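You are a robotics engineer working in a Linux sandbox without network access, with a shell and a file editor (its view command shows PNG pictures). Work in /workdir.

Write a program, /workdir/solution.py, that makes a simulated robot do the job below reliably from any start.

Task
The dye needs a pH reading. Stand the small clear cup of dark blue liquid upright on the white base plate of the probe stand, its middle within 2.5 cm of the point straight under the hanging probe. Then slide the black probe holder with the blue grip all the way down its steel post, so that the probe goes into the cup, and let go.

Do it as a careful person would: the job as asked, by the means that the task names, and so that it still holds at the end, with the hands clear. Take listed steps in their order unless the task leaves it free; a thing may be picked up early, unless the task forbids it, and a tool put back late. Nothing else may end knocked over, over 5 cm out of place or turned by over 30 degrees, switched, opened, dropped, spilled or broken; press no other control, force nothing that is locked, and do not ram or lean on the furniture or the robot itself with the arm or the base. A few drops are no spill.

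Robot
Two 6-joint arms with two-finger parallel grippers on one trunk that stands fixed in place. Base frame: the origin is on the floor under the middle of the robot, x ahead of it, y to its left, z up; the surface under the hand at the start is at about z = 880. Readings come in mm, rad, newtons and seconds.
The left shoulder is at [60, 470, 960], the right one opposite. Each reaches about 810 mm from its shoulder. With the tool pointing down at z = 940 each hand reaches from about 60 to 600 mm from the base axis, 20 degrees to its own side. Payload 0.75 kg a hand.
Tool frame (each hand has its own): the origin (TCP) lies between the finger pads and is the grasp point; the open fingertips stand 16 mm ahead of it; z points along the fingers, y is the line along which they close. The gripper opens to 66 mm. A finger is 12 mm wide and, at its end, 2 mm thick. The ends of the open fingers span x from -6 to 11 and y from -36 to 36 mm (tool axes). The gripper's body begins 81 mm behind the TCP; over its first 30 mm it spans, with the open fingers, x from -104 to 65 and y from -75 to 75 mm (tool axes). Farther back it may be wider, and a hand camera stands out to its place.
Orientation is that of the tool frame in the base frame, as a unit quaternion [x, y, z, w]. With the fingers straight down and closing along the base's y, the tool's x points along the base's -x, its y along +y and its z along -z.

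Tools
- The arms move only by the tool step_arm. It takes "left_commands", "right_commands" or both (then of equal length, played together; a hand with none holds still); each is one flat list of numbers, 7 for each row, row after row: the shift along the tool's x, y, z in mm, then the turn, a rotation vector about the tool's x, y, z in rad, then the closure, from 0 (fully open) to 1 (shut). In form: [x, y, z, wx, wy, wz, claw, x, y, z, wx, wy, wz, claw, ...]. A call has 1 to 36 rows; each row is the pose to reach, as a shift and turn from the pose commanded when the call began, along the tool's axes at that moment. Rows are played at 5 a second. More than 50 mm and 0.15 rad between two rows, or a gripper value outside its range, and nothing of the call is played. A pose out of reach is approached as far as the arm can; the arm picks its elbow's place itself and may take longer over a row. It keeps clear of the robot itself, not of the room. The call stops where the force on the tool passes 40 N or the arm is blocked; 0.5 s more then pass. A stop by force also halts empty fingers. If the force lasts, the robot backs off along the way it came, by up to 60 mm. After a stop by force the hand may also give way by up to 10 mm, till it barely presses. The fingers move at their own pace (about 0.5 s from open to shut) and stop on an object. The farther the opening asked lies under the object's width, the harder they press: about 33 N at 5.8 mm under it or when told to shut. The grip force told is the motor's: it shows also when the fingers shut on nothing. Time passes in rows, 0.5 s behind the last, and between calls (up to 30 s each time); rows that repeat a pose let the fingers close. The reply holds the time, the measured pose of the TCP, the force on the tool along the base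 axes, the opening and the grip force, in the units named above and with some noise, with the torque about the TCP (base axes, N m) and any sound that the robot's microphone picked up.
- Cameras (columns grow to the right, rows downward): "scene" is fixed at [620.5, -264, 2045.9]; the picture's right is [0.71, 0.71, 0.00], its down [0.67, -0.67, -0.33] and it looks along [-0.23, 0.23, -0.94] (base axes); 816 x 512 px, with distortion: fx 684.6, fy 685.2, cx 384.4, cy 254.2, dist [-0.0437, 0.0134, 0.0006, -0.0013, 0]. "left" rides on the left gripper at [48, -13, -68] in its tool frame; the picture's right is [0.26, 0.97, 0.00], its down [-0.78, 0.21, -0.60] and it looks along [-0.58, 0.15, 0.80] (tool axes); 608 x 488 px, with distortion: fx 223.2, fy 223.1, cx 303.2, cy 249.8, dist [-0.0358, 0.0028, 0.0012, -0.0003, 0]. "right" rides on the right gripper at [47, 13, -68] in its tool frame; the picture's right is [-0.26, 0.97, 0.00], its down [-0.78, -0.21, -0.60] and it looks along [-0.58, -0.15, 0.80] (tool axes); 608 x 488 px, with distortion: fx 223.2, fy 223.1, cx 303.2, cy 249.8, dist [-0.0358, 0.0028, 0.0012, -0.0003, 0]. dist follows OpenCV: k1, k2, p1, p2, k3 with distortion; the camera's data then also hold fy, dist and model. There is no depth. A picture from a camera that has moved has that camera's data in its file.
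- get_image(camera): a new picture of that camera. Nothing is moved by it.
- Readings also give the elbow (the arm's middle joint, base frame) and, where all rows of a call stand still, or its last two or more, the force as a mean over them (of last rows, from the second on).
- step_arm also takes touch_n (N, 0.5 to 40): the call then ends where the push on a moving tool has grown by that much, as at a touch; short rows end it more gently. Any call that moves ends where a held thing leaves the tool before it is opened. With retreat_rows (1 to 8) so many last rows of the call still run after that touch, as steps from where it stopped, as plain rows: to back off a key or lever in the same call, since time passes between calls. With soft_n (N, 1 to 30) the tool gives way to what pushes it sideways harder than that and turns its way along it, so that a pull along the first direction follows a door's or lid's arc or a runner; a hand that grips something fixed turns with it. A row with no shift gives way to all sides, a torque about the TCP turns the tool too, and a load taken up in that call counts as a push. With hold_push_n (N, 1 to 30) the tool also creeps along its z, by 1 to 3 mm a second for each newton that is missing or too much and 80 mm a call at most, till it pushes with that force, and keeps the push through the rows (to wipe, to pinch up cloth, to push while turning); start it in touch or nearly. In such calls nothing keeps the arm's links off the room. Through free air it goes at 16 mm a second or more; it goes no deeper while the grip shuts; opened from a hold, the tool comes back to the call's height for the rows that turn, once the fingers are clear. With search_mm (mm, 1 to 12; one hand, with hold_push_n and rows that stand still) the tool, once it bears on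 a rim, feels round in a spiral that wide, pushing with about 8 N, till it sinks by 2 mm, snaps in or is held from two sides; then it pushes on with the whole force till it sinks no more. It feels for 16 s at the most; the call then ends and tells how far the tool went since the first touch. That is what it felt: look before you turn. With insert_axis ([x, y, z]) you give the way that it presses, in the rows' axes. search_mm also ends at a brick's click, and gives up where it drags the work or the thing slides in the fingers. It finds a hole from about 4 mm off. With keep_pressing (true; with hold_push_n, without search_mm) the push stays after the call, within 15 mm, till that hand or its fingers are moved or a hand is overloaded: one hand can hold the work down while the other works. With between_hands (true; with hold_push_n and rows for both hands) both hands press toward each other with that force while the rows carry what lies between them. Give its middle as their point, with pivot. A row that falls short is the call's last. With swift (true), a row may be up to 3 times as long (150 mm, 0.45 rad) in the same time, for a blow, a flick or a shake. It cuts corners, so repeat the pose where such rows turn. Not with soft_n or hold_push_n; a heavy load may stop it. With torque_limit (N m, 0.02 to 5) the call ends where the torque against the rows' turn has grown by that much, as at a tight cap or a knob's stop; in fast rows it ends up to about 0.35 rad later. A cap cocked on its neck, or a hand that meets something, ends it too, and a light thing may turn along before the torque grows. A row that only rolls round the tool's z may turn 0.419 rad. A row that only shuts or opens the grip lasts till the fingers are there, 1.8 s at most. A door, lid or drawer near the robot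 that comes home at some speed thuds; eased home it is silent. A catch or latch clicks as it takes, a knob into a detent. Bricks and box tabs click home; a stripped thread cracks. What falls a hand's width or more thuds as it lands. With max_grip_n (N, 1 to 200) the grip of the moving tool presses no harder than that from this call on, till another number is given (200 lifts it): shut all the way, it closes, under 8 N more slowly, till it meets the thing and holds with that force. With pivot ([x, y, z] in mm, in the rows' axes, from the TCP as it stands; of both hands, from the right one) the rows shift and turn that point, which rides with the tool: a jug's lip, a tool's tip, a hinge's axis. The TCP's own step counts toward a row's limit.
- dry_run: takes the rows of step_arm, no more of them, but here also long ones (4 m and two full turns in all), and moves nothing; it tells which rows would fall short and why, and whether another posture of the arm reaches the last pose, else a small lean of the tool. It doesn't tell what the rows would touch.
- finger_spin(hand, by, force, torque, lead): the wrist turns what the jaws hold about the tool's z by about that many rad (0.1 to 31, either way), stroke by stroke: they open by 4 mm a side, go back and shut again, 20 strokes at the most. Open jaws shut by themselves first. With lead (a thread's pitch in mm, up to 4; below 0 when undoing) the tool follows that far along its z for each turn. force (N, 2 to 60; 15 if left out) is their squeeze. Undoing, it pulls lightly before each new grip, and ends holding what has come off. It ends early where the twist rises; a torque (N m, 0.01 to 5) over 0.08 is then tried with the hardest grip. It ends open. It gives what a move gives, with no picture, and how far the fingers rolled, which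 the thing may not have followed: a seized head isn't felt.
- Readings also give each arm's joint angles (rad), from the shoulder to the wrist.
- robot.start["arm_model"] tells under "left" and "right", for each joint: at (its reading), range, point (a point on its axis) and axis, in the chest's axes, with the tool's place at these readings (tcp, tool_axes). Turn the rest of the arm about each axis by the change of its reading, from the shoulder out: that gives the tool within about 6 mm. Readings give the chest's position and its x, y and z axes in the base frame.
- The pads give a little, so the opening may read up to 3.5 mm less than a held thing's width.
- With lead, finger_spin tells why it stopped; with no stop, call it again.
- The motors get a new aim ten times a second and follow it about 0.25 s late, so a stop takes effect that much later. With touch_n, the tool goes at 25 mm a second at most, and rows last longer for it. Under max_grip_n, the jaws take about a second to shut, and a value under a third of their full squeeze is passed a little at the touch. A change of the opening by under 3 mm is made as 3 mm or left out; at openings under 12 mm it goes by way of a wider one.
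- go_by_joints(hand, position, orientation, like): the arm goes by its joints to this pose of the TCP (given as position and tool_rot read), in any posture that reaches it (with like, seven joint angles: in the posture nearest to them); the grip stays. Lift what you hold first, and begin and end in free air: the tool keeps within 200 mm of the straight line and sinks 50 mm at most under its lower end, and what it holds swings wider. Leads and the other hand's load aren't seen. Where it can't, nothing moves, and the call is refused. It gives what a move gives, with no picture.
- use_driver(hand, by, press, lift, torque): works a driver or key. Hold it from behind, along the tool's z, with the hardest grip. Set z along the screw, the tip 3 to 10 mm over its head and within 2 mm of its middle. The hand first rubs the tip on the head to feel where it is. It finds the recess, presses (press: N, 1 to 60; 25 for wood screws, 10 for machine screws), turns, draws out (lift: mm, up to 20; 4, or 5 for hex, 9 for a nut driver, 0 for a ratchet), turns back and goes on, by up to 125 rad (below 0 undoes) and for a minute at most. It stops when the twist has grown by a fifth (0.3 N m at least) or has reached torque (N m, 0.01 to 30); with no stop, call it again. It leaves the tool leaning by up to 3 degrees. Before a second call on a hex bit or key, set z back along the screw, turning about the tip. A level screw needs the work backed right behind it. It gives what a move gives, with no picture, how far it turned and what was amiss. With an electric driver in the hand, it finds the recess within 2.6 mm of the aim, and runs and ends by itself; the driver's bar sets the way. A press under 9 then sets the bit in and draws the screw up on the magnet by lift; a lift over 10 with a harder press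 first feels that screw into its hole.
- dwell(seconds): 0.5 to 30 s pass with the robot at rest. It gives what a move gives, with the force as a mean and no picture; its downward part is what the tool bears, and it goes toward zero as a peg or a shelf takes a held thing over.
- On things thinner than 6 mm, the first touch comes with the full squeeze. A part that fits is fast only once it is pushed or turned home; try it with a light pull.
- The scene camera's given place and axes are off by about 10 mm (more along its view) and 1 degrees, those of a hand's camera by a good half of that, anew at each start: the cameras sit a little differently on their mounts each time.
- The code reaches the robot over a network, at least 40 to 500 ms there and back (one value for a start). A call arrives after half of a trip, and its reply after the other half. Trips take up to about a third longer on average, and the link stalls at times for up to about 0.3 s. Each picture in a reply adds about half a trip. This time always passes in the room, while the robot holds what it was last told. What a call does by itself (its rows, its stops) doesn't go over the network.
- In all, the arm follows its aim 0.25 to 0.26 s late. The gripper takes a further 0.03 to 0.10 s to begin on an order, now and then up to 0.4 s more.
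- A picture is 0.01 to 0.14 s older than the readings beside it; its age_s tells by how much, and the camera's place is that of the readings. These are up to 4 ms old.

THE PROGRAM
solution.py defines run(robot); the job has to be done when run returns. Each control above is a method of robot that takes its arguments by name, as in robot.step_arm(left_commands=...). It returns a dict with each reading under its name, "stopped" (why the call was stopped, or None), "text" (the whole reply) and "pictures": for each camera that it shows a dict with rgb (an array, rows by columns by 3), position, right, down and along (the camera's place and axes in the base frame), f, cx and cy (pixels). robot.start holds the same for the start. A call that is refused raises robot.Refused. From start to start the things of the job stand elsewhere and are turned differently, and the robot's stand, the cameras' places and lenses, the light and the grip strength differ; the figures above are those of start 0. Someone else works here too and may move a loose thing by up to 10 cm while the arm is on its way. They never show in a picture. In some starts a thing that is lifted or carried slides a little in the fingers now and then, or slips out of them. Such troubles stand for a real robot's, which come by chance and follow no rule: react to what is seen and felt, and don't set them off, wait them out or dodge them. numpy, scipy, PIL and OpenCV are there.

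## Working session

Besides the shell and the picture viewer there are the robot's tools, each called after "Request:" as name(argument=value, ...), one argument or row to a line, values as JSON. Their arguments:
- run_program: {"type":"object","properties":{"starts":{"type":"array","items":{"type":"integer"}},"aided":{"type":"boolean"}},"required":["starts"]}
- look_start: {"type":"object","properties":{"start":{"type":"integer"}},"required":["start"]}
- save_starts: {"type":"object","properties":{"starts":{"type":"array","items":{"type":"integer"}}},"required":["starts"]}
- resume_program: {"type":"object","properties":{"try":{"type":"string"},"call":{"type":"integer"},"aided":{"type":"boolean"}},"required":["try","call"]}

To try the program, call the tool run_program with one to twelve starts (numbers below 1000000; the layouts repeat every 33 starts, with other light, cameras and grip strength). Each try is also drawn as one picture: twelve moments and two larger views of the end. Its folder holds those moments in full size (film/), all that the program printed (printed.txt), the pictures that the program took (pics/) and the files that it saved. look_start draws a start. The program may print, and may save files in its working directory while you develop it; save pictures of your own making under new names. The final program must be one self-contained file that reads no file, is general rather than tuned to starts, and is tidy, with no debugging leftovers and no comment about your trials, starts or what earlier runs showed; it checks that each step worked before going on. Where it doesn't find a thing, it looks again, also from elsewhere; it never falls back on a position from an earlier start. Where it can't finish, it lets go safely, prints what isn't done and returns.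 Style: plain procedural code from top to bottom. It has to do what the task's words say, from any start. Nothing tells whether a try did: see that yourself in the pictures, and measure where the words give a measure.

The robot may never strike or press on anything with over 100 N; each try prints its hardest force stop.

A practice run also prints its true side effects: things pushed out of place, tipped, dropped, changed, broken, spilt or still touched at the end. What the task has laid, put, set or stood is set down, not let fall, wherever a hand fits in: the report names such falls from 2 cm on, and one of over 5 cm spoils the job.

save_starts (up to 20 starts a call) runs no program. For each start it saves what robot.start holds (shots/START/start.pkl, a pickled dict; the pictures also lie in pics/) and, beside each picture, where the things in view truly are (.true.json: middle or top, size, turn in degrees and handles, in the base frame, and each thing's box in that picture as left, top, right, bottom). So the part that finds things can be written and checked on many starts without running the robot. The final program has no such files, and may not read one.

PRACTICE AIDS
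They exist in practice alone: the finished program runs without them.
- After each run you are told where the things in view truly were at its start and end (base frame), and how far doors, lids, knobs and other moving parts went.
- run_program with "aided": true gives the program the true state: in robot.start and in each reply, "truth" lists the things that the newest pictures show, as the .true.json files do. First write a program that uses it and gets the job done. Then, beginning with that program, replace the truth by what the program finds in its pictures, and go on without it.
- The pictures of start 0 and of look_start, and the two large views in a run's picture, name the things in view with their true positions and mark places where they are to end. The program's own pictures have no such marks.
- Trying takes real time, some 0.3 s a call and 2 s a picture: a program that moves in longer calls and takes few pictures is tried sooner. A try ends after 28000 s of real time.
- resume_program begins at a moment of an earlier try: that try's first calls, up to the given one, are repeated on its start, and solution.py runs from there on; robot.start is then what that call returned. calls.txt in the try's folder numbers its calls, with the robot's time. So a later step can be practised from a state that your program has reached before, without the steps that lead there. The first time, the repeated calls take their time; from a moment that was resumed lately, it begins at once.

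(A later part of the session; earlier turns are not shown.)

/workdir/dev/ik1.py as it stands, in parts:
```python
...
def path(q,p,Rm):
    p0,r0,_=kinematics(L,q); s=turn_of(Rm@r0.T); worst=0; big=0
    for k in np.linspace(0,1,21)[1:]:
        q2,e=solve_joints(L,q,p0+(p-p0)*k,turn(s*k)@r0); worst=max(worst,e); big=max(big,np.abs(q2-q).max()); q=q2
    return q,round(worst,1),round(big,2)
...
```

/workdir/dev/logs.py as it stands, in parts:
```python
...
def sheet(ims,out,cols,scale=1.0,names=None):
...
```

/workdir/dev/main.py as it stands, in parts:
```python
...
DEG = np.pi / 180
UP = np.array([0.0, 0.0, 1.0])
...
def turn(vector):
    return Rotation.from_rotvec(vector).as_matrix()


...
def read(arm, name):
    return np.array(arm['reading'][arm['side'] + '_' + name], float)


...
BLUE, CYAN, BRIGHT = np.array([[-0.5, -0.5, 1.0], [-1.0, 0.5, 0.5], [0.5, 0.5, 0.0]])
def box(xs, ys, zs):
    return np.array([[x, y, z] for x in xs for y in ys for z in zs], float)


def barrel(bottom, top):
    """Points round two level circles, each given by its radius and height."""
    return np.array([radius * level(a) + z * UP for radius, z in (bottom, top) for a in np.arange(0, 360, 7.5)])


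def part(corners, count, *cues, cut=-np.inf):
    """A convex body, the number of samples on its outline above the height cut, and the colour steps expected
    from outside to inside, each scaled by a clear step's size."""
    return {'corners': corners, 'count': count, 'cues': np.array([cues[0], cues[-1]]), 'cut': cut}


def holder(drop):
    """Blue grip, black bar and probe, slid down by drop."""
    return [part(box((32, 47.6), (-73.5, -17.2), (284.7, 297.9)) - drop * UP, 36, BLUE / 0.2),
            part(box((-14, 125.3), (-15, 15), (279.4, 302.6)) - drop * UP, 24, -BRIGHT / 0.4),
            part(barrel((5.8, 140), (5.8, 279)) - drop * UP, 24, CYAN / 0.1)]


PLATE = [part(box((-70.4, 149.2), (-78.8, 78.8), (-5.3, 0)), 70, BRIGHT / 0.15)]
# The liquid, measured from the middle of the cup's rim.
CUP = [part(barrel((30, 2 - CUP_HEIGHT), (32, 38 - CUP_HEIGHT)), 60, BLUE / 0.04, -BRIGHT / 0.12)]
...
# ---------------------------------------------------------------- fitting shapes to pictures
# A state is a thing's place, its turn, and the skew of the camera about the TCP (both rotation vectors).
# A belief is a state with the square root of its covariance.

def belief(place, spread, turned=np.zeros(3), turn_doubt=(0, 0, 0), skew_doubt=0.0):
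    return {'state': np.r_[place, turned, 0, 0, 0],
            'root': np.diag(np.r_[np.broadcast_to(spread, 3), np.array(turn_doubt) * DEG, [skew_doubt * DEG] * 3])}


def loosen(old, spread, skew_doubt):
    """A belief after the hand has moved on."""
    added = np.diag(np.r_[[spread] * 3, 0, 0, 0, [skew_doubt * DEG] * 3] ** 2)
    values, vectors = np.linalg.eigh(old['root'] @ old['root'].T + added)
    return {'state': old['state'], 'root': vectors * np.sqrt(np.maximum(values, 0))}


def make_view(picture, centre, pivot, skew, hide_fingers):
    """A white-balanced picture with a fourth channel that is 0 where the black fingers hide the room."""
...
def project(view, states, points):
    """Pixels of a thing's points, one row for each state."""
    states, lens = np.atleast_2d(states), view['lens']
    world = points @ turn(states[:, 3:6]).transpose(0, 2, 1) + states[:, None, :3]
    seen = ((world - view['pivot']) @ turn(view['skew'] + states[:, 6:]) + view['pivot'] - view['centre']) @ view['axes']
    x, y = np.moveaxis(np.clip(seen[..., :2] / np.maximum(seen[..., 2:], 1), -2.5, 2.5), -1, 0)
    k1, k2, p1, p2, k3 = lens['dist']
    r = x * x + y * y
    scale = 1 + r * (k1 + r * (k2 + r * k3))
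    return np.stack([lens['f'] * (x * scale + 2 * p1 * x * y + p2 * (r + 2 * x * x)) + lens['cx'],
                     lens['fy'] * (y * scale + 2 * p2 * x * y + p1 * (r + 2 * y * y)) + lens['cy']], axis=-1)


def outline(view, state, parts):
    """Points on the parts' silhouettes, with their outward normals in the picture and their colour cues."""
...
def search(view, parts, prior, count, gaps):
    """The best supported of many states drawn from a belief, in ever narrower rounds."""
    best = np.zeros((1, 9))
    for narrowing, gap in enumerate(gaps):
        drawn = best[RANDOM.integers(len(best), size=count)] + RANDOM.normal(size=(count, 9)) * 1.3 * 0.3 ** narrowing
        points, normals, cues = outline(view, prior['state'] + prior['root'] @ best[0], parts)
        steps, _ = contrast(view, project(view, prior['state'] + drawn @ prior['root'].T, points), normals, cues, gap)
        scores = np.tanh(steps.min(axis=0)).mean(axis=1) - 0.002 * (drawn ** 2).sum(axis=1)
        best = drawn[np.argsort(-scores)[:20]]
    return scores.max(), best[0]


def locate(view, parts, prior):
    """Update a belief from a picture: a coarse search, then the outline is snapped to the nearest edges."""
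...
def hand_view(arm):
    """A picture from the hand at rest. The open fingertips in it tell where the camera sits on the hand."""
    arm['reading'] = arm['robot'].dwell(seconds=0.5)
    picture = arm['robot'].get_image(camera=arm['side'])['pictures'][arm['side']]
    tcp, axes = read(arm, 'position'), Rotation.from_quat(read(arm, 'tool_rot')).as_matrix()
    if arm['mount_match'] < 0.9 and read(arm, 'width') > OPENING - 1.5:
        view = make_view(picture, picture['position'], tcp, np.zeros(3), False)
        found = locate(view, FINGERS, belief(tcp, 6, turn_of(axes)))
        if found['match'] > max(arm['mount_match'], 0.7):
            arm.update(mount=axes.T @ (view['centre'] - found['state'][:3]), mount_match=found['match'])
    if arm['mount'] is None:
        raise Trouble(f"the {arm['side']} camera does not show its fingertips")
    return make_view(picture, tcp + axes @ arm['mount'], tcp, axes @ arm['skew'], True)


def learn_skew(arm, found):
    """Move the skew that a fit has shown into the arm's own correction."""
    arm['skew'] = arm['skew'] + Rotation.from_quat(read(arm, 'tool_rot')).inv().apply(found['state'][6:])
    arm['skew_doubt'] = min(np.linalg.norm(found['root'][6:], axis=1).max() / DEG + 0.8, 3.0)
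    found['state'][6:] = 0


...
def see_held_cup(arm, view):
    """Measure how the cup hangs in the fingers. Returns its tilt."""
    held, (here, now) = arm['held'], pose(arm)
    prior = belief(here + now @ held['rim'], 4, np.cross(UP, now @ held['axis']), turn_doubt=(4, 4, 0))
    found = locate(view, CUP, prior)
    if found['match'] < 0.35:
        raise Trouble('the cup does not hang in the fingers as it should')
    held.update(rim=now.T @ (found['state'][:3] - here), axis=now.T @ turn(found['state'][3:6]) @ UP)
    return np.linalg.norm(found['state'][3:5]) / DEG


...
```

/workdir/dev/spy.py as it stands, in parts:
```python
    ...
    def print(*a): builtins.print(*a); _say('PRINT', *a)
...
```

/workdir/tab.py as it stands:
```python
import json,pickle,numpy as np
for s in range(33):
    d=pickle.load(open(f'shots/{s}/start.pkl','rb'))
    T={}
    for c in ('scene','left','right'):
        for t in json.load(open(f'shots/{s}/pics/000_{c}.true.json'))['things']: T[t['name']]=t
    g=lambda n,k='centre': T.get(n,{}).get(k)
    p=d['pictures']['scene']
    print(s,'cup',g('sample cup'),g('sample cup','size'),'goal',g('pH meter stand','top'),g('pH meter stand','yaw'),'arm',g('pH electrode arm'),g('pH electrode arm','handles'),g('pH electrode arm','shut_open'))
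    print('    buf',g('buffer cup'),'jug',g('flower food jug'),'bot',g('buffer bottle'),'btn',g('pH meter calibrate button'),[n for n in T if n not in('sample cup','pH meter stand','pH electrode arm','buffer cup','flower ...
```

```bash
cd /workdir && sed -n 318,368p dev/main.py; cat dev/logs.py; grep -n "lower_probe" runs/012_start3/spy.txt; awk '/lower_probe/{f=1} f' runs/012_start3/spy.txt | cut -c1-200 | head -50
```

```text
def locate(view, parts, prior):
    """Update a belief from a picture: a coarse search, then the outline is snapped to the nearest edges."""
    mean, root = prior['state'], prior['root']
    _, best = search(view, parts, prior, 3000, (8, 6, 4))
    for reach in (8, 5, 3, 2.5):
        points, normals, cues = outline(view, mean + root @ best, parts)
        offsets = np.arange(-reach, reach + 0.1, 0.25)
        pixels = project(view, mean + root @ best, points) + offsets[:, None, None] * normals
        strength = contrast(view, pixels, normals, cues, 1.0)[0].mean(axis=0) * (1 - 0.3 * (offsets[:, None] / reach) ** 2)
        peak = strength.argmax(axis=0)
        edges = pixels[peak, np.arange(len(points))]
        weight = np.tanh(np.maximum(strength.max(axis=0), 0)) * (np.abs(offsets[peak]) < reach) * np.sqrt(20 / len(points))

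        def misfit(trial):
            miss = ((project(view, mean + root @ trial, points)[0] - edges) * normals).sum(axis=1)
            return np.r_[weight * miss / (1 + (4 * miss / reach) ** 2) ** 0.25, trial]

        fit = least_squares(misfit, best, x_scale='jac', max_nfev=20)
        best = fit.x
    state = mean + root @ best
    return {'state': state, 'root': root @ np.linalg.cholesky(np.linalg.inv(fit.jac.T @ fit.jac)), **rate(view, parts, state)}


def scan(view, parts, prior, xs, ys, yaws=(0,)):
    """Locate a thing that may stand anywhere on a grid of offsets from the belief."""
    rough = []
    for x in xs:
        for y in ys:
            for yaw in yaws:
                cell = {'state': prior['state'] + [x, y, 0, 0, 0, yaw * DEG, 0, 0, 0], 'root': prior['root']}
                score, best = search(view, parts, cell, 200, (5, 5))
                cell['state'] = cell['state'] + cell['root'] @ best * [1, 1, 0, 0, 0, 1, 0, 0, 0]
                rough.append((score, cell))
    rough.sort(key=lambda pair: -pair[0])
    return max((locate(view, parts, cell) for _, cell in rough[:5]), key=lambda found: found['score'])


# ---------------------------------------------------------------- looking

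def scene_view(robot):
    picture = robot.get_image(camera='scene')['pictures']['scene']
    return make_view(picture, picture['position'], picture['position'], np.zeros(3), False)


def hand_view(arm):
    """A picture from the hand at rest. The open fingertips in it tell where the camera sits on the hand."""
    arm['reading'] = arm['robot'].dwell(seconds=0.5)
    picture = arm['robot'].get_image(camera=arm['side'])['pictures'][arm['side']]
    tcp, axes = read(arm, 'position'), Rotation.from_quat(read(arm, 'tool_rot')).as_matrix()
    if arm['mount_match'] < 0.9 and read(arm, 'width') > OPENING - 1.5:
import pickle,glob,numpy as np
from PIL import Image, ImageDraw
def pics(run):
    log=pickle.load(open(run+'/log.pkl','rb')); out={}
    for tag,r in log:
        if tag in('glide','joints'): continue
        if tag=='start': out['start']=r; continue
        (side,p),=r['pictures'].items(); out[tag]=(side,p,r['last'],r.get('truth'))
    return out
def sheet(ims,out,cols,scale=1.0,names=None):
    ims=[Image.fromarray(np.ascontiguousarray(i)) for i in ims]
    w=int(max(i.width for i in ims)*scale);h=int(max(i.height for i in ims)*scale)
    M=Image.new('RGB',(w*cols,h*((len(ims)+cols-1)//cols)))
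    for k,i in enumerate(ims):
        i=i.resize((int(i.width*scale),int(i.height*scale)),Image.LANCZOS)
        if names: ImageDraw.Draw(i).text((4,4),str(names[k]),fill=(255,0,0))
        M.paste(i,((k%cols)*w,(k//cols)*h))
    M.save(out)
372:lower_probe
lower_probe
   glide t 423.2 l [ 361.1  129.2 1164.5] err [ 0.   1.5 -1.6] 0.4 F [  8. -13.   7.] w 66.1  
flip_wrist
      TRUE cup [564.0, 120.0, 935.0] tilt 0 [892.0, 977.0]
  locate stand [550.8 130.6 893.2] d [-0.  25.2 -2.9] turn [ 0.   0.  -0.7] skew [ 1.6  0.3 -5.1] score 0.63 seen 0.68 match 0.92 #63
  locate cup [550.  131.3 978.5] d [-0.8  0.7  0.3] turn [0. 0. 0.] skew [ 1.6  0.3 -5.1] score 0.47 seen 0.53 match 0.87 #64
   glide t 431.5 l [ 517.8   80.4 1187.3] err [-1.4 -0.6  3.1] 0.2 F [-13.  18.  -6.] w 66.1  
      TRUE cup [564.0, 120.0, 935.0] tilt 0 [892.0, 977.0]
  locate stand [549.4 131.4 891.7] d [-1.4  0.7 -1.5] turn [ 0.   0.  -0.7] skew [ 1.7 -0.1 -4.9] score 0.50 seen 0.56 match 0.88 #65
   glide t 435.7 l [ 587.6   80.3 1184.5] err [-0.2 -0.6  1.8] 0.3 F [-18.  20.  -7.] w 66.1  
  fingers (0,) 14.8 12.4 [ 589.3   79.4 1180.9] 
   glide t 441.4 l [ 589.2   80.1 1166.1] err [-0.1  0.7  0.2] 0.3 F [ 8. -8.  7.] w 14.8  
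   glide t 443.9 l [ 589.2   80.2 1133.9] err [-0.1  0.8  3. ] 0.5 F [ 8. -7.  7.] w 14.8  
   glide t 446.4 l [ 589.3   80.2 1098.8] err [0.  0.8 2.9] 0.1 F [ 4. -5.  7.] w 14.8  
   glide t 448.7 l [ 589.1   80.1 1064.9] err [-0.2  0.7  1. ] 0.1 F [ 7. -7.  7.] w 14.8 P 
   glide t 450.1 l [ 589.1   80.  1064.8] err [-0.2  0.6  9.9] 1.1 F [ 7. -8. 12.] w 14.6 P 
back_off
  fingers (50,) 49.7 0.1 [ 589.5   80.5 1050.7] 
   glide t 454.5 l [ 458.4   83.2 1070.5] err [-0.7  1.6  7.9] 1.0 F [ 10. -17.  -3.] w 49.7  
  fingers (66.0,) 65.5 0.0 [ 457.6   83.4 1070.7] 
      TRUE cup [564.0, 120.0, 935.0] tilt 0 [892.0, 977.0]
  locate stand [551.6 130.6 892.3] d [ 2.2 -0.8  0.6] turn [ 0.   0.  -0.7] skew [ 1.9  2.  -4.5] score 0.62 seen 0.69 match 0.89 #66
  locate holder [551.3 130.6 892.2] d [-0.3  0.  -0. ] turn [ 0.   0.  -0.7] skew [ 1.9  2.  -4.5] score 0.74 seen 0.85 match 0.87 #67
PRINT Trouble: the holder is only 116 mm down.
recover
back_off
  fingers (50,) 49.7 0.0 [ 457.1   84.2 1070.8] 
   glide t 463.2 l [ 328.8   83.3 1068. ] err [ 1.4 -0.7 -2.8] 0.5 F [  4. -17.  -5.] w 49.7  
  fingers (66.0,) 65.5 0.0 [ 328.4   84.  1068.3] 
   glide t 467.1 l [ 430.6   80.9 1184.1] err [ 0.6 -1.1  0.8] 0.5 F [-8. 17. -4.] w 65.5  
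flip_wrist
recover
back_off
  fingers (66.0,) 66.1 0.1 [ 301.3 -469.8 1158.6] 
find_things
go_home
inspect_plate
   glide t 474.0 l [ 416.6  113.8 1068. ] err [ 0.3  6.6 10.7] 1.0 F [-9. 13. -4.] w 65.5  
   glide t 475.2 l [ 415.5  105.4 1057.4] err [-0.8 -1.8  0.1] 0.3 F [-8. 13. -4.] w 65.5  
      TRUE cup [564.0, 120.0, 935.0] tilt 0 [892.0, 977.0]
  locate stand [550.8 106.4 886.4] d [ -0.8 -24.2  -5.9] turn [ 0.   0.  -0.7] skew [3.5 2.1 1. ] score 0.83 seen 1.00 match 0.83 #68
  locate cup [550.6 104.6 972. ] d [-0.1 -1.8  0.6] turn [0. 0. 0.] skew [3.5 2.1 1. ] score 0.45 seen 1.00 match 0.45 #69
bring_cup_under_probe
take_cup
   glide t 479.4 l [ 412.3  184.1 1114.9] err [-0.3  1.7  1.3] 0.6 F [  9. -12.   5.] w 65.5  
      TRUE cup [564.0, 120.0, 935.0] tilt 0 [892.0, 977.0]
  locate cup [545.  117.8 991.6] d [ -5.  -13.4  13.1] turn [0. 0. 0.] skew [4.7 2.8 1.1] score 0.78 seen 1.00 match 0.78 #70
   glide t 483.7 l [ 456.1  150.9 1078.8] err [-0.2  0.5 -1.1] 0.4 F [-10.  10.  -4.] w 65.5  
      TRUE cup [564.0, 120.0, 935.0] tilt 0 [892.0, 977.0]
  locate cup [543.  114.  990.3] d [-2.1 -3.8 -1.3] turn [ 0. -0. -0.] skew [4.8 3.  0. ] score 0.78 seen 1.00 match 0.78 #71
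```

```bash
cd /workdir && awk '/bring_cup_under_probe/{f=1} f' runs/012_start23/spy.txt | cut -c1-200 | tail -n +22
```

```text
      TRUE cup [433.0, -49.0, 950.0] tilt 3 [905.0, 994.0]
  locate cup [443.  -35.9 987.2] d [ 3.5 -3.   0.4] turn [ 1.3 -2.6  0. ] skew [-1.5 -2.8 -2. ] score 0.66 seen 0.88 match 0.74 #16
   glide t 83.5 l [448.8  13.2 986.6] err [ 3.3 -1.3 -5.1] 0.2 F [-10.  17.  -5.] w 3.6  
   glide t 84.3 l [444.2  13.5 985.2] err [-1.3 -1.  -6.5] 0.8 F [ 13. -22.  -1.] w 3.6  
   glide t 85.2 l [445.2  14.1 993.1] err [-0.3 -0.4  1.4] 0.4 F [ 12. -23.  -0.] w 3.6  
      TRUE cup [445.0, 31.0, 951.0] tilt 1 [907.0, 995.0]
  locate stand [580.6 135.1 887.8] d [2.  1.8 1.7] turn [ 0.   0.  -0.8] skew [-0.8 -2.5 -2.5] score 0.22 seen 0.38 match 0.57 #17
  locate cup [455.2  46.1 989.8] d [0.5 0.  0.4] turn [ 0.8 -0.6  0. ] skew [-0.8 -2.5 -2.5] score 0.67 seen 0.87 match 0.77 #18
   glide t 88.2 l [469.2  33.4 987.1] err [ 0.5  2.  -3. ] 0.9 F [-6.  8.  0.] w 3.6  
   glide t 89.0 l [466.2  29.7 987.8] err [-2.5 -1.7 -2.3] 0.5 F [ 2. -3. -8.] w 3.6  
   glide t 89.9 l [470.9  30.2 995.8] err [ 2.2 -1.2  5.7] 1.2 F [ -0.  -1. -10.] w 3.6  
   glide t 90.7 l [469.3  32.8 990.2] err [0.6 1.4 0.1] 0.2 F [ 13. -22.  -1.] w 3.6  
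   glide t 92.3 l [520.5  66.7 991.9] err [1.3 1.  1.8] 0.4 F [-15.  18.  -5.] w 3.6  
   glide t 94.0 l [564.8 100.5 990.4] err [-1.9  0.4  0.3] 0.5 F [-17.  16.  -4.] w 3.6  
      TRUE cup [568.0, 119.0, 950.0] tilt 2 [905.0, 994.0]
  locate cup [575.6 132.3 987.1] d [ 1.  -0.1 -0.2] turn [ 1.2 -0.2  0. ] skew [-0.8 -2.5 -2.6] score 0.64 seen 0.87 match 0.74 #19
set_down
   glide t 96.4 l [567.8 102.3 979.9] err [ 1.1  1.4 -2. ] 0.5 F [-6.  6. -0.] w 3.6  
   glide t 97.7 l [568.3 101.  977.3] err [1.6 0.1 1.4] 0.3 F [ 4. -4.  4.] w 3.6 P 
   glide t 98.9 l [567.9 100.9 977. ] err [1.2 0.  4.1] 0.2 F [-2.  3.  3.] w 3.6 P 
back_off
  fingers (28,) 27.4 0.1 [568.  100.1 977.4] 
   glide t 102.0 l [ 566.9  101.6 1010.9] err [-1.   0.7  5.9] 0.4 F [-2.  2. -9.] w 27.4  
   glide t 103.0 l [ 567.8   99.8 1002.6] err [-0.1 -1.1 -2.4] 0.4 F [-16.  17.  -5.] w 27.4  
   glide t 104.8 l [ 484.8  114.2 1080.1] err [-2.5 -2.2  1.8] 0.3 F [ 14. -14.   4.] w 27.4  
  fingers (66.0,) 65.3 0.0 [ 484.5  114.6 1079.9] 
inspect_plate
   glide t 107.2 l [ 445.   112.  1053.4] err [-0.3  0.   0.6] 0.6 F [ 11. -16.   4.] w 65.3  
      TRUE cup [571.0, 119.0, 935.0] tilt 0 [892.0, 977.0]
  locate stand [577.5 133.4 885.2] d [-3.2 -1.7 -2.6] turn [ 0.   0.  -0.8] skew [-1.2 -2.5 -2.8] score 0.80 seen 0.91 match 0.88 #20
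  locate cup [579.2 132.3 970.8] d [ 1.8 -1.1  0.6] turn [0. 0. 0.] skew [-1.2 -2.5 -2.8] score 0.83 seen 1.00 match 0.83 #21
lower_probe
   glide t 110.5 l [ 388.   153.3 1154.6] err [ 0.3 -2.7 -0.6] 0.5 F [  8. -12.   6.] w 65.3  
flip_wrist
      TRUE cup [571.0, 119.0, 935.0] tilt 0 [892.0, 977.0]
  locate stand [581.1 119.3 883.3] d [  3.6 -14.1  -1.9] turn [ 0.   0.  -0.8] skew [ 0.1 -3.   1. ] score 0.63 seen 0.70 match 0.90 #22
  locate cup [586.7 118.5 969.1] d [ 5.6 -0.8  0.7] turn [0. 0. 0.] skew [ 0.1 -3.   1. ] score 0.83 seen 1.00 match 0.83 #23
   glide t 117.1 l [ 548.2   68.6 1177.5] err [-1.2 -1.1  3.2] 0.5 F [-14.  17.  -6.] w 65.3  
      TRUE cup [571.0, 119.0, 935.0] tilt 0 [892.0, 977.0]
  locate stand [580.8 118.5 885.9] d [-0.3 -0.8  2.6] turn [ 0.   0.  -0.8] skew [ 0.5 -2.2  1.2] score 0.49 seen 0.55 match 0.88 #24
   glide t 120.3 l [ 618.7   71.1 1177.6] err [-0.4  3.1  0.7] 0.3 F [-19.  19.  -7.] w 65.3  
   glide t 121.1 l [ 618.4   65.  1176.1] err [-0.7 -3.  -0.8] 0.3 F [-19.  22.  -8.] w 65.3  
   glide t 121.9 l [ 618.8   70.  1181.5] err [-0.3  2.   4.6] 1.0 F [ 21. -23.   5.] w 65.3  
   glide t 122.7 l [ 620.1   66.5 1172.5] err [ 1.  -1.5 -4.4] 0.6 F [-19.  22.  -7.] w 65.3  
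   glide t 123.5 l [ 617.1   68.  1183.4] err [-2.   0.   6.5] 0.6 F [ 21. -24.   4.] w 65.3  
   glide t 124.3 l [ 620.2   68.  1171.8] err [ 1.1  0.  -5.1] 0.4 F [ 4. -6.  7.] w 65.3  
  fingers (0,) 14.9 11.8 [ 621.3   67.4 1168.5] 
   glide t 129.6 l [ 620.8   68.5 1165.8] err [-0.5  1.1 12.3] 1.1 F [ 24. -23.   5.] w 14.9  
   glide t 132.2 l [ 621.    68.6 1113.8] err [-0.3  1.2 -4.7] 0.6 F [ 0. -2.  7.] w 14.5  
   glide t 134.2 l [ 621.    69.2 1084.9] err [-0.3  1.8  1.4] 0.4 F [-4.  0.  8.] w 14.9  
   glide t 136.2 l [ 621.6   70.2 1052.3] err [0.3 2.8 0.8] 1.0 F [-4.  1.  8.] w 14.9 P 
   glide t 137.6 l [ 622.5   70.2 1051.5] err [1.2 2.8 9. ] 1.5 F [-6.  1. 10.] w 14.9 P 
   glide t 138.8 l [ 622.5   70.4 1051.6] err [ 1.2  3.  14.1] 1.9 F [ 3. -4. 13.] w 14.9 P 
back_off
  fingers (50,) 50.5 2.8 [ 622.1   66.9 1034.4] 
   glide t 143.3 l [ 492.2   71.9 1056.1] err [-0.4  0.3  8.8] 1.9 F [ 10. -16.  -4.] w 49.8  
  fingers (66.0,) 65.7 0.0 [ 491.5   72.1 1056.1] 
      TRUE cup [571.0, 119.0, 935.0] tilt 0 [892.0, 977.0]
  locate stand [582.9 122.3 876. ] d [ 2.1  3.8 -9.9] turn [ 0.   0.  -0.8] skew [ 0.1 -3.2 -0.5] score 0.61 seen 0.67 match 0.91 #25
  locate holder [582.7 122.7 875.7] d [-0.2  0.3 -0.3] turn [ 0.   0.  -0.8] skew [ 0.1 -3.2 -0.5] score 0.73 seen 0.81 match 0.90 #26
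  locate cup [590.2 122.8 961.2] d [7.3 0.5 0.2] turn [0. 0. 0.] skew [ 0.1 -3.2 -0.5] score 0.34 seen 0.43 match 0.79 #27
PRINT Done: the cup stands 7 mm from under the probe, the holder is 117 mm down.
```

```bash
cd /workdir && cat > dev/show.py <<'EOF'
"""python3 dev/show.py run out cols scale ids...   draws the logged fits"""
import sys, pickle, numpy as np, cv2
sys.path.insert(0, '/workdir/dev')
import main as M
from logs import sheet
def load(run):
    log, pics = pickle.load(open(run + '/spy.pkl', 'rb'))
    return log, [{**p, 'rgb': cv2.imdecode(p['rgb'], cv2.IMREAD_UNCHANGED)} for p in pics]
def view_of(e, pics):
    p = pics[e['pic']]
    v = M.make_view(p, e['view']['centre'], e['view']['pivot'], e['view']['skew'], e['name'] != 'fingers' and p['rgb'].shape[1] < 700)
    return v
def draw(e, pics, state=None, parts=None, k=2):
    v = view_of(e, pics); im = cv2.resize(pics[e['pic']]['rgb'], None, fx=k, fy=k, interpolation=cv2.INTER_CUBIC)
    parts = parts or e['parts']
    for st, col in ((e['prior']['state'], (255, 160, 0)), (e['state'] if state is None else state, (255, 0, 0))):
        pts, _, _ = M.outline(v, st, parts)
        for x, y in M.project(v, st, pts)[0]:
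            cv2.circle(im, (int((x + .5) * k), int((y + .5) * k)), 1, col, -1)
    return im
if __name__ == '__main__':
    run, out, cols, scale = sys.argv[1:5]
    log, pics = load(run); ids = [int(a) for a in sys.argv[5:]]
    sheet([draw(log[i], pics) for i in ids], out, int(cols), float(scale) / 2, [f"#{i} {log[i]['name']}" for i in ids])
EOF
python3 dev/show.py runs/012_start3 /tmp/a.png 2 1.3 10 63 66 68
```

```text
(no output)
```

View /tmp/a.png

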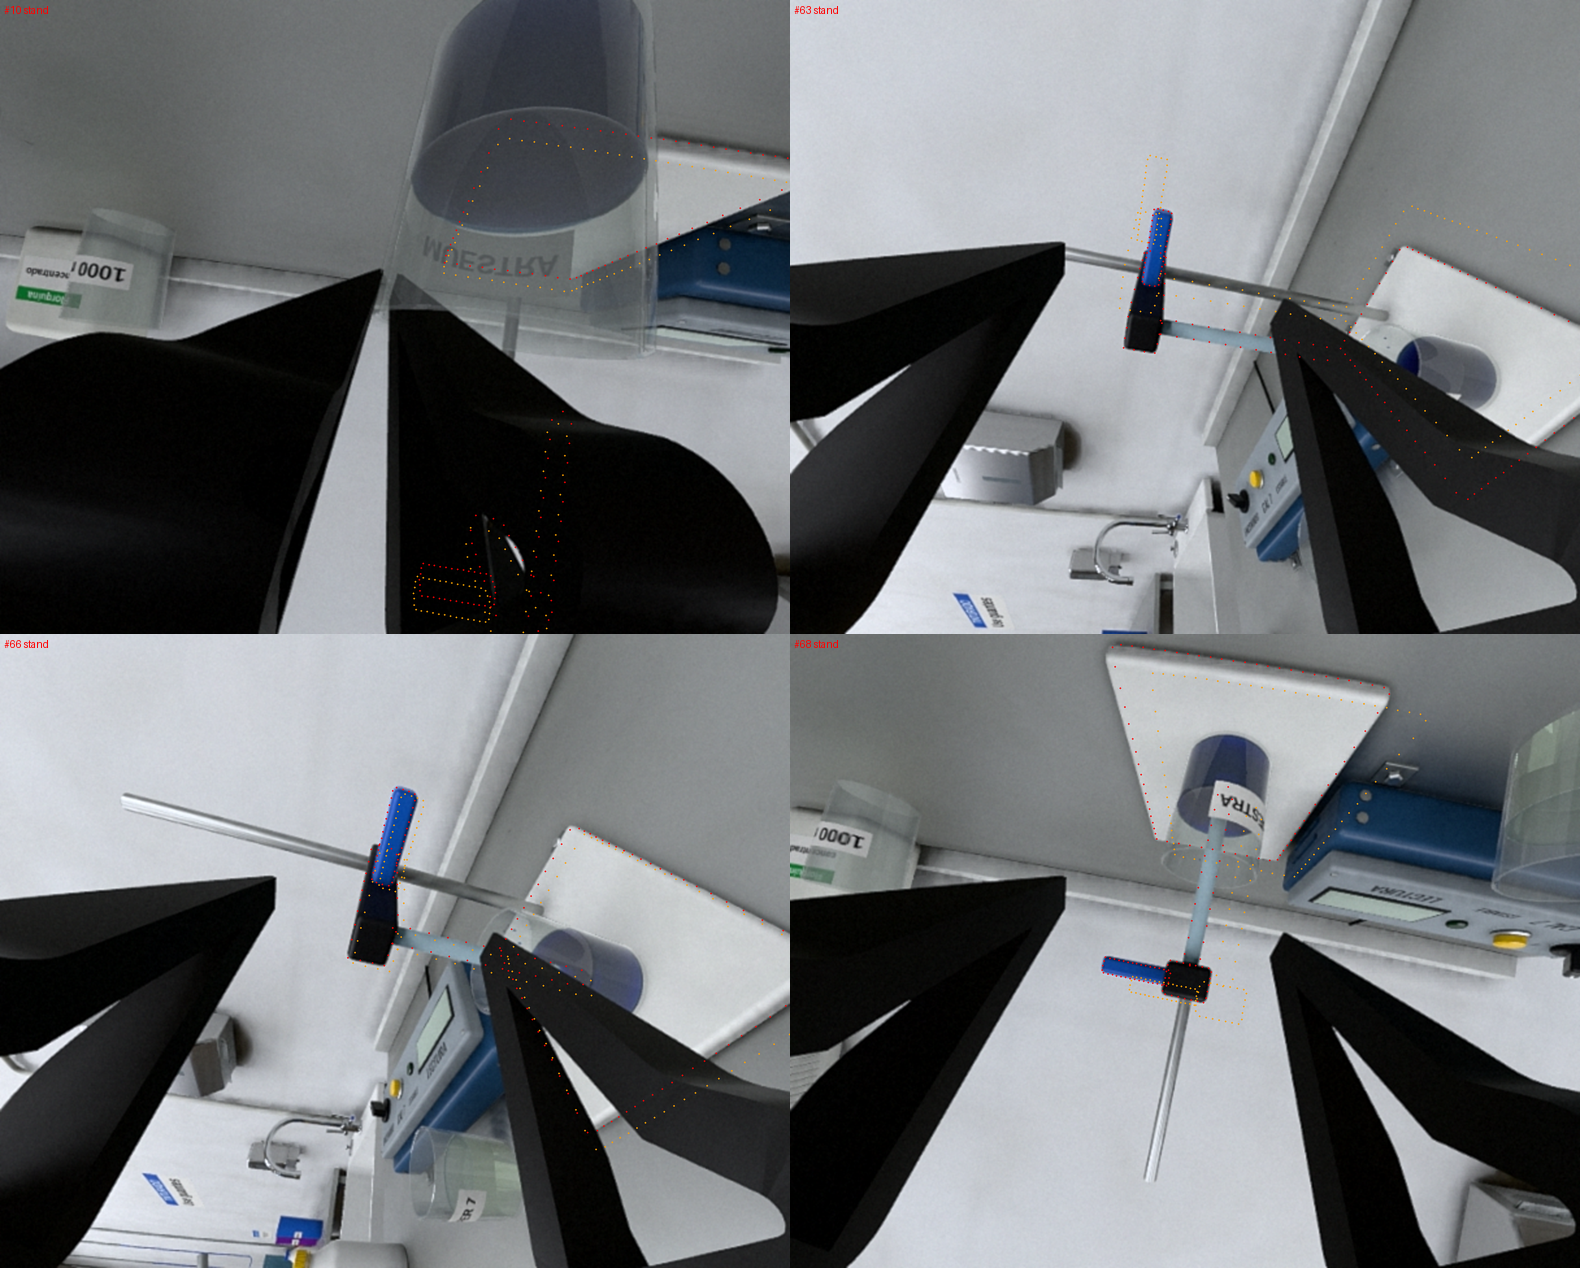

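```bash
cd /workdir && cp dev/main.py dev/main_v1.py && python3 - <<'EOF'
import re
s = open('dev/main.py').read()
def rep(a, b, n=1):
    global s
    assert s.count(a) == n, (a, s.count(a))
    s = s.replace(a, b)

rep('''def part(corners, count, *cues, cut=-np.inf):
    """A convex body, the number of samples on its outline above the height cut, and the colour steps expected
    from outside to inside, each scaled by a clear step's size."""
    return {'corners': corners, 'count': count, 'cues': np.array([cues[0], cues[-1]]), 'cut': cut}


def holder(drop):
    """Blue grip, black bar and probe, slid down by drop."""
    return [part(box((32, 47.6), (-73.5, -17.2), (284.7, 297.9)) - drop * UP, 36, BLUE / 0.2),
            part(box((-14, 125.3), (-15, 15), (279.4, 302.6)) - drop * UP, 24, -BRIGHT / 0.4),
            part(barrel((5.8, 140), (5.8, 279)) - drop * UP, 24, CYAN / 0.1)]


PLATE = [part(box((-70.4, 149.2), (-78.8, 78.8), (-5.3, 0)), 70, BRIGHT / 0.15)]
''', '''def part(corners, count, *cues, cut=-np.inf, slides=False):
    """A convex body, the number of samples on its outline above the height cut, and the colour steps expected
    from outside to inside, each scaled by a clear step's size. A fourth coordinate marks what slides on the post."""
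    return {'corners': np.column_stack([corners, np.full(len(corners), slides)]), 'count': count,
            'cues': np.array([cues[0], cues[-1]]), 'cut': cut}


# White plate, blue grip, black bar and probe.
STAND = [part(box((-70.4, 149.2), (-78.8, 78.8), (-5.3, 0)), 70, BRIGHT / 0.15),
         part(box((32, 47.6), (-73.5, -17.2), (284.7, 297.9)), 36, BLUE / 0.2, slides=True),
         part(box((-14, 125.3), (-15, 15), (279.4, 302.6)), 24, -BRIGHT / 0.4, slides=True),
         part(barrel((5.8, 140), (5.8, 279)), 24, CYAN / 0.1, slides=True)]
''')
rep('''# A state is a thing's place, its turn, and the skew of the camera about the TCP (both rotation vectors).
# A belief is a state with the square root of its covariance.

def belief(place, spread, turned=np.zeros(3), turn_doubt=(0, 0, 0), skew_doubt=0.0):
    return {'state': np.r_[place, turned, 0, 0, 0],
            'root': np.diag(np.r_[np.broadcast_to(spread, 3), np.array(turn_doubt) * DEG, [skew_doubt * DEG] * 3])}
''', '''# A state holds a thing's place, its turn, the skew of the camera about the TCP (both rotation vectors) and the
# drop of its sliding parts. A belief is a state with the square root of its covariance.

PLACE, TURN, SKEW, YAW, DROP = slice(0, 3), slice(3, 6), slice(6, 9), 5, 9


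def belief(place, spread, turned=np.zeros(3), turn_doubt=(0, 0, 0), skew_doubt=0.0, drop=0.0, drop_doubt=0.0):
    doubts = np.r_[np.broadcast_to(spread, 3), np.array(turn_doubt) * DEG, [skew_doubt * DEG] * 3, drop_doubt]
    return {'state': np.r_[place, turned, 0, 0, 0, drop], 'root': np.diag(doubts)}
''')
rep("[skew_doubt * DEG] * 3] ** 2)", "[skew_doubt * DEG] * 3, 0] ** 2)")
rep('''    world = points @ turn(states[:, 3:6]).transpose(0, 2, 1) + states[:, None, :3]
    seen = ((world - view['pivot']) @ turn(view['skew'] + states[:, 6:]) + view['pivot'] - view['centre']) @ view['axes']
''', '''    world = points[:, :3] @ turn(states[:, TURN]).transpose(0, 2, 1) + states[:, None, PLACE]
    world[..., 2] -= np.outer(states[:, DROP], points[:, 3])
    seen = (world - view['pivot']) @ turn(view['skew'] + states[:, SKEW])
    seen = (seen + view['pivot'] - view['centre']) @ view['axes']
''')
rep("best = np.zeros((1, 9))", "best = np.zeros((1, 10))")
rep("RANDOM.normal(size=(count, 9))", "RANDOM.normal(size=(count, 10))")
rep("[x, y, 0, 0, 0, yaw * DEG, 0, 0, 0]", "[x, y, 0, 0, 0, yaw * DEG, 0, 0, 0, 0]")
rep("[1, 1, 0, 0, 0, 1, 0, 0, 0]", "[1, 1, 0, 0, 0, 1, 0, 0, 0, 0]")
rep("found['state'][6:]", "found['state'][SKEW]", 2)
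rep("found['root'][6:]", "found['root'][SKEW]")
s = s.replace("found['state'][:3]", "found['state'][PLACE]").replace("found['state'][3:6]", "found['state'][TURN]")
open('dev/main.py', 'w').write(s)
EOF
cat > dev/t7.py <<'EOF'
import sys; sys.path.insert(0,'/workdir/dev')
import numpy as np, main as M
from show import *
np.set_printoptions(suppress=True, precision=1, linewidth=200)
for run, ids in (('runs/012_start3', (3, 63, 65, 66, 68)), ('runs/012_start23', (20, 22, 24, 25))):
    log, pics = load(run)
    for i in ids:
        e = log[i]; v = view_of(e, pics); st = e['prior']['state']
        down = i in (66, 68, 25)
        for d0 in ((122, 100, 80) if down else (0,)):
            sp = np.sqrt(np.diag(e['prior']['root'] @ e['prior']['root'].T))
            f = M.locate(v, M.STAND, M.belief(st[:3], sp[:3], st[3:6], skew_doubt=sp[6] / M.DEG, drop=d0, drop_doubt=25 if down else 5))
            print(run[-7:], i, d0, f['state'][:3], f['state'][6:9] / M.DEG, 'drop %.1f +- %.1f' % (f['state'][9], np.linalg.norm(f['root'][9])), 'match %.2f' % f['match'])
EOF
python3 dev/t7.py; python3 dev/tab.py | head -40
```

```text
_start3 3 0 [550.9 105.9 894.3] [3.7 1.5 0.6] drop 0.2 +- 1.8 match 0.91
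_start3 63 0 [550.8 130.6 893.9] [-0.5 -2.4 -3.1] drop 0.6 +- 3.0 match 0.92
_start3 65 0 [549.4 131.3 892.7] [ 0.  -0.4  0. ] drop 0.9 +- 2.1 match 0.88
_start3 66 122 [550.5 130.1 894.7] [0.  2.2 0.3] drop 118.7 +- 2.8 match 0.91
_start3 66 100 [550.6 130.2 894.3] [0.  2.2 0.3] drop 118.3 +- 2.9 match 0.91
_start3 66 80 [550.8 130.4 893.9] [0.  2.2 0.4] drop 117.9 +- 2.9 match 0.91
_start3 68 122 [553.8 106.3 894.4] [ 0.1 -2.8  0.8] drop 121.7 +- 1.4 match 0.86
_start3 68 100 [554.  106.2 894.4] [ 0.1 -2.9  0.8] drop 121.5 +- 1.4 match 0.86
_start3 68 80 [548.8 106.2 893.6] [ 0.1 -2.6  0.7] drop 121.3 +- 1.5 match 0.85
start23 20 0 [574.1 133.2 884.8] [-0.3 -0.2 -0.4] drop 0.3 +- 2.2 match 0.85
start23 22 0 [581.2 119.2 883.9] [-1.3 -0.5 -1.7] drop 0.4 +- 2.8 match 0.90
start23 24 0 [580.9 118.7 884.2] [0.3 0.9 0.3] drop -1.6 +- 2.2 match 0.88
start23 25 122 [580.7 121.3 884.2] [-0.4 -1.5 -1.8] drop 124.4 +- 2.6 match 0.90
start23 25 100 [580.8 121.4 885.3] [-0.3 -0.8 -1.7] drop 126.8 +- 3.2 match 0.86
start23 25 80 [581.7 121.8 884.5] [-0.3 -1.  -1.7] drop 125.7 +- 3.1 match 0.90
python3.13: can't open file '/workdir/dev/tab.py': [Errno 2] No such file or directory
```

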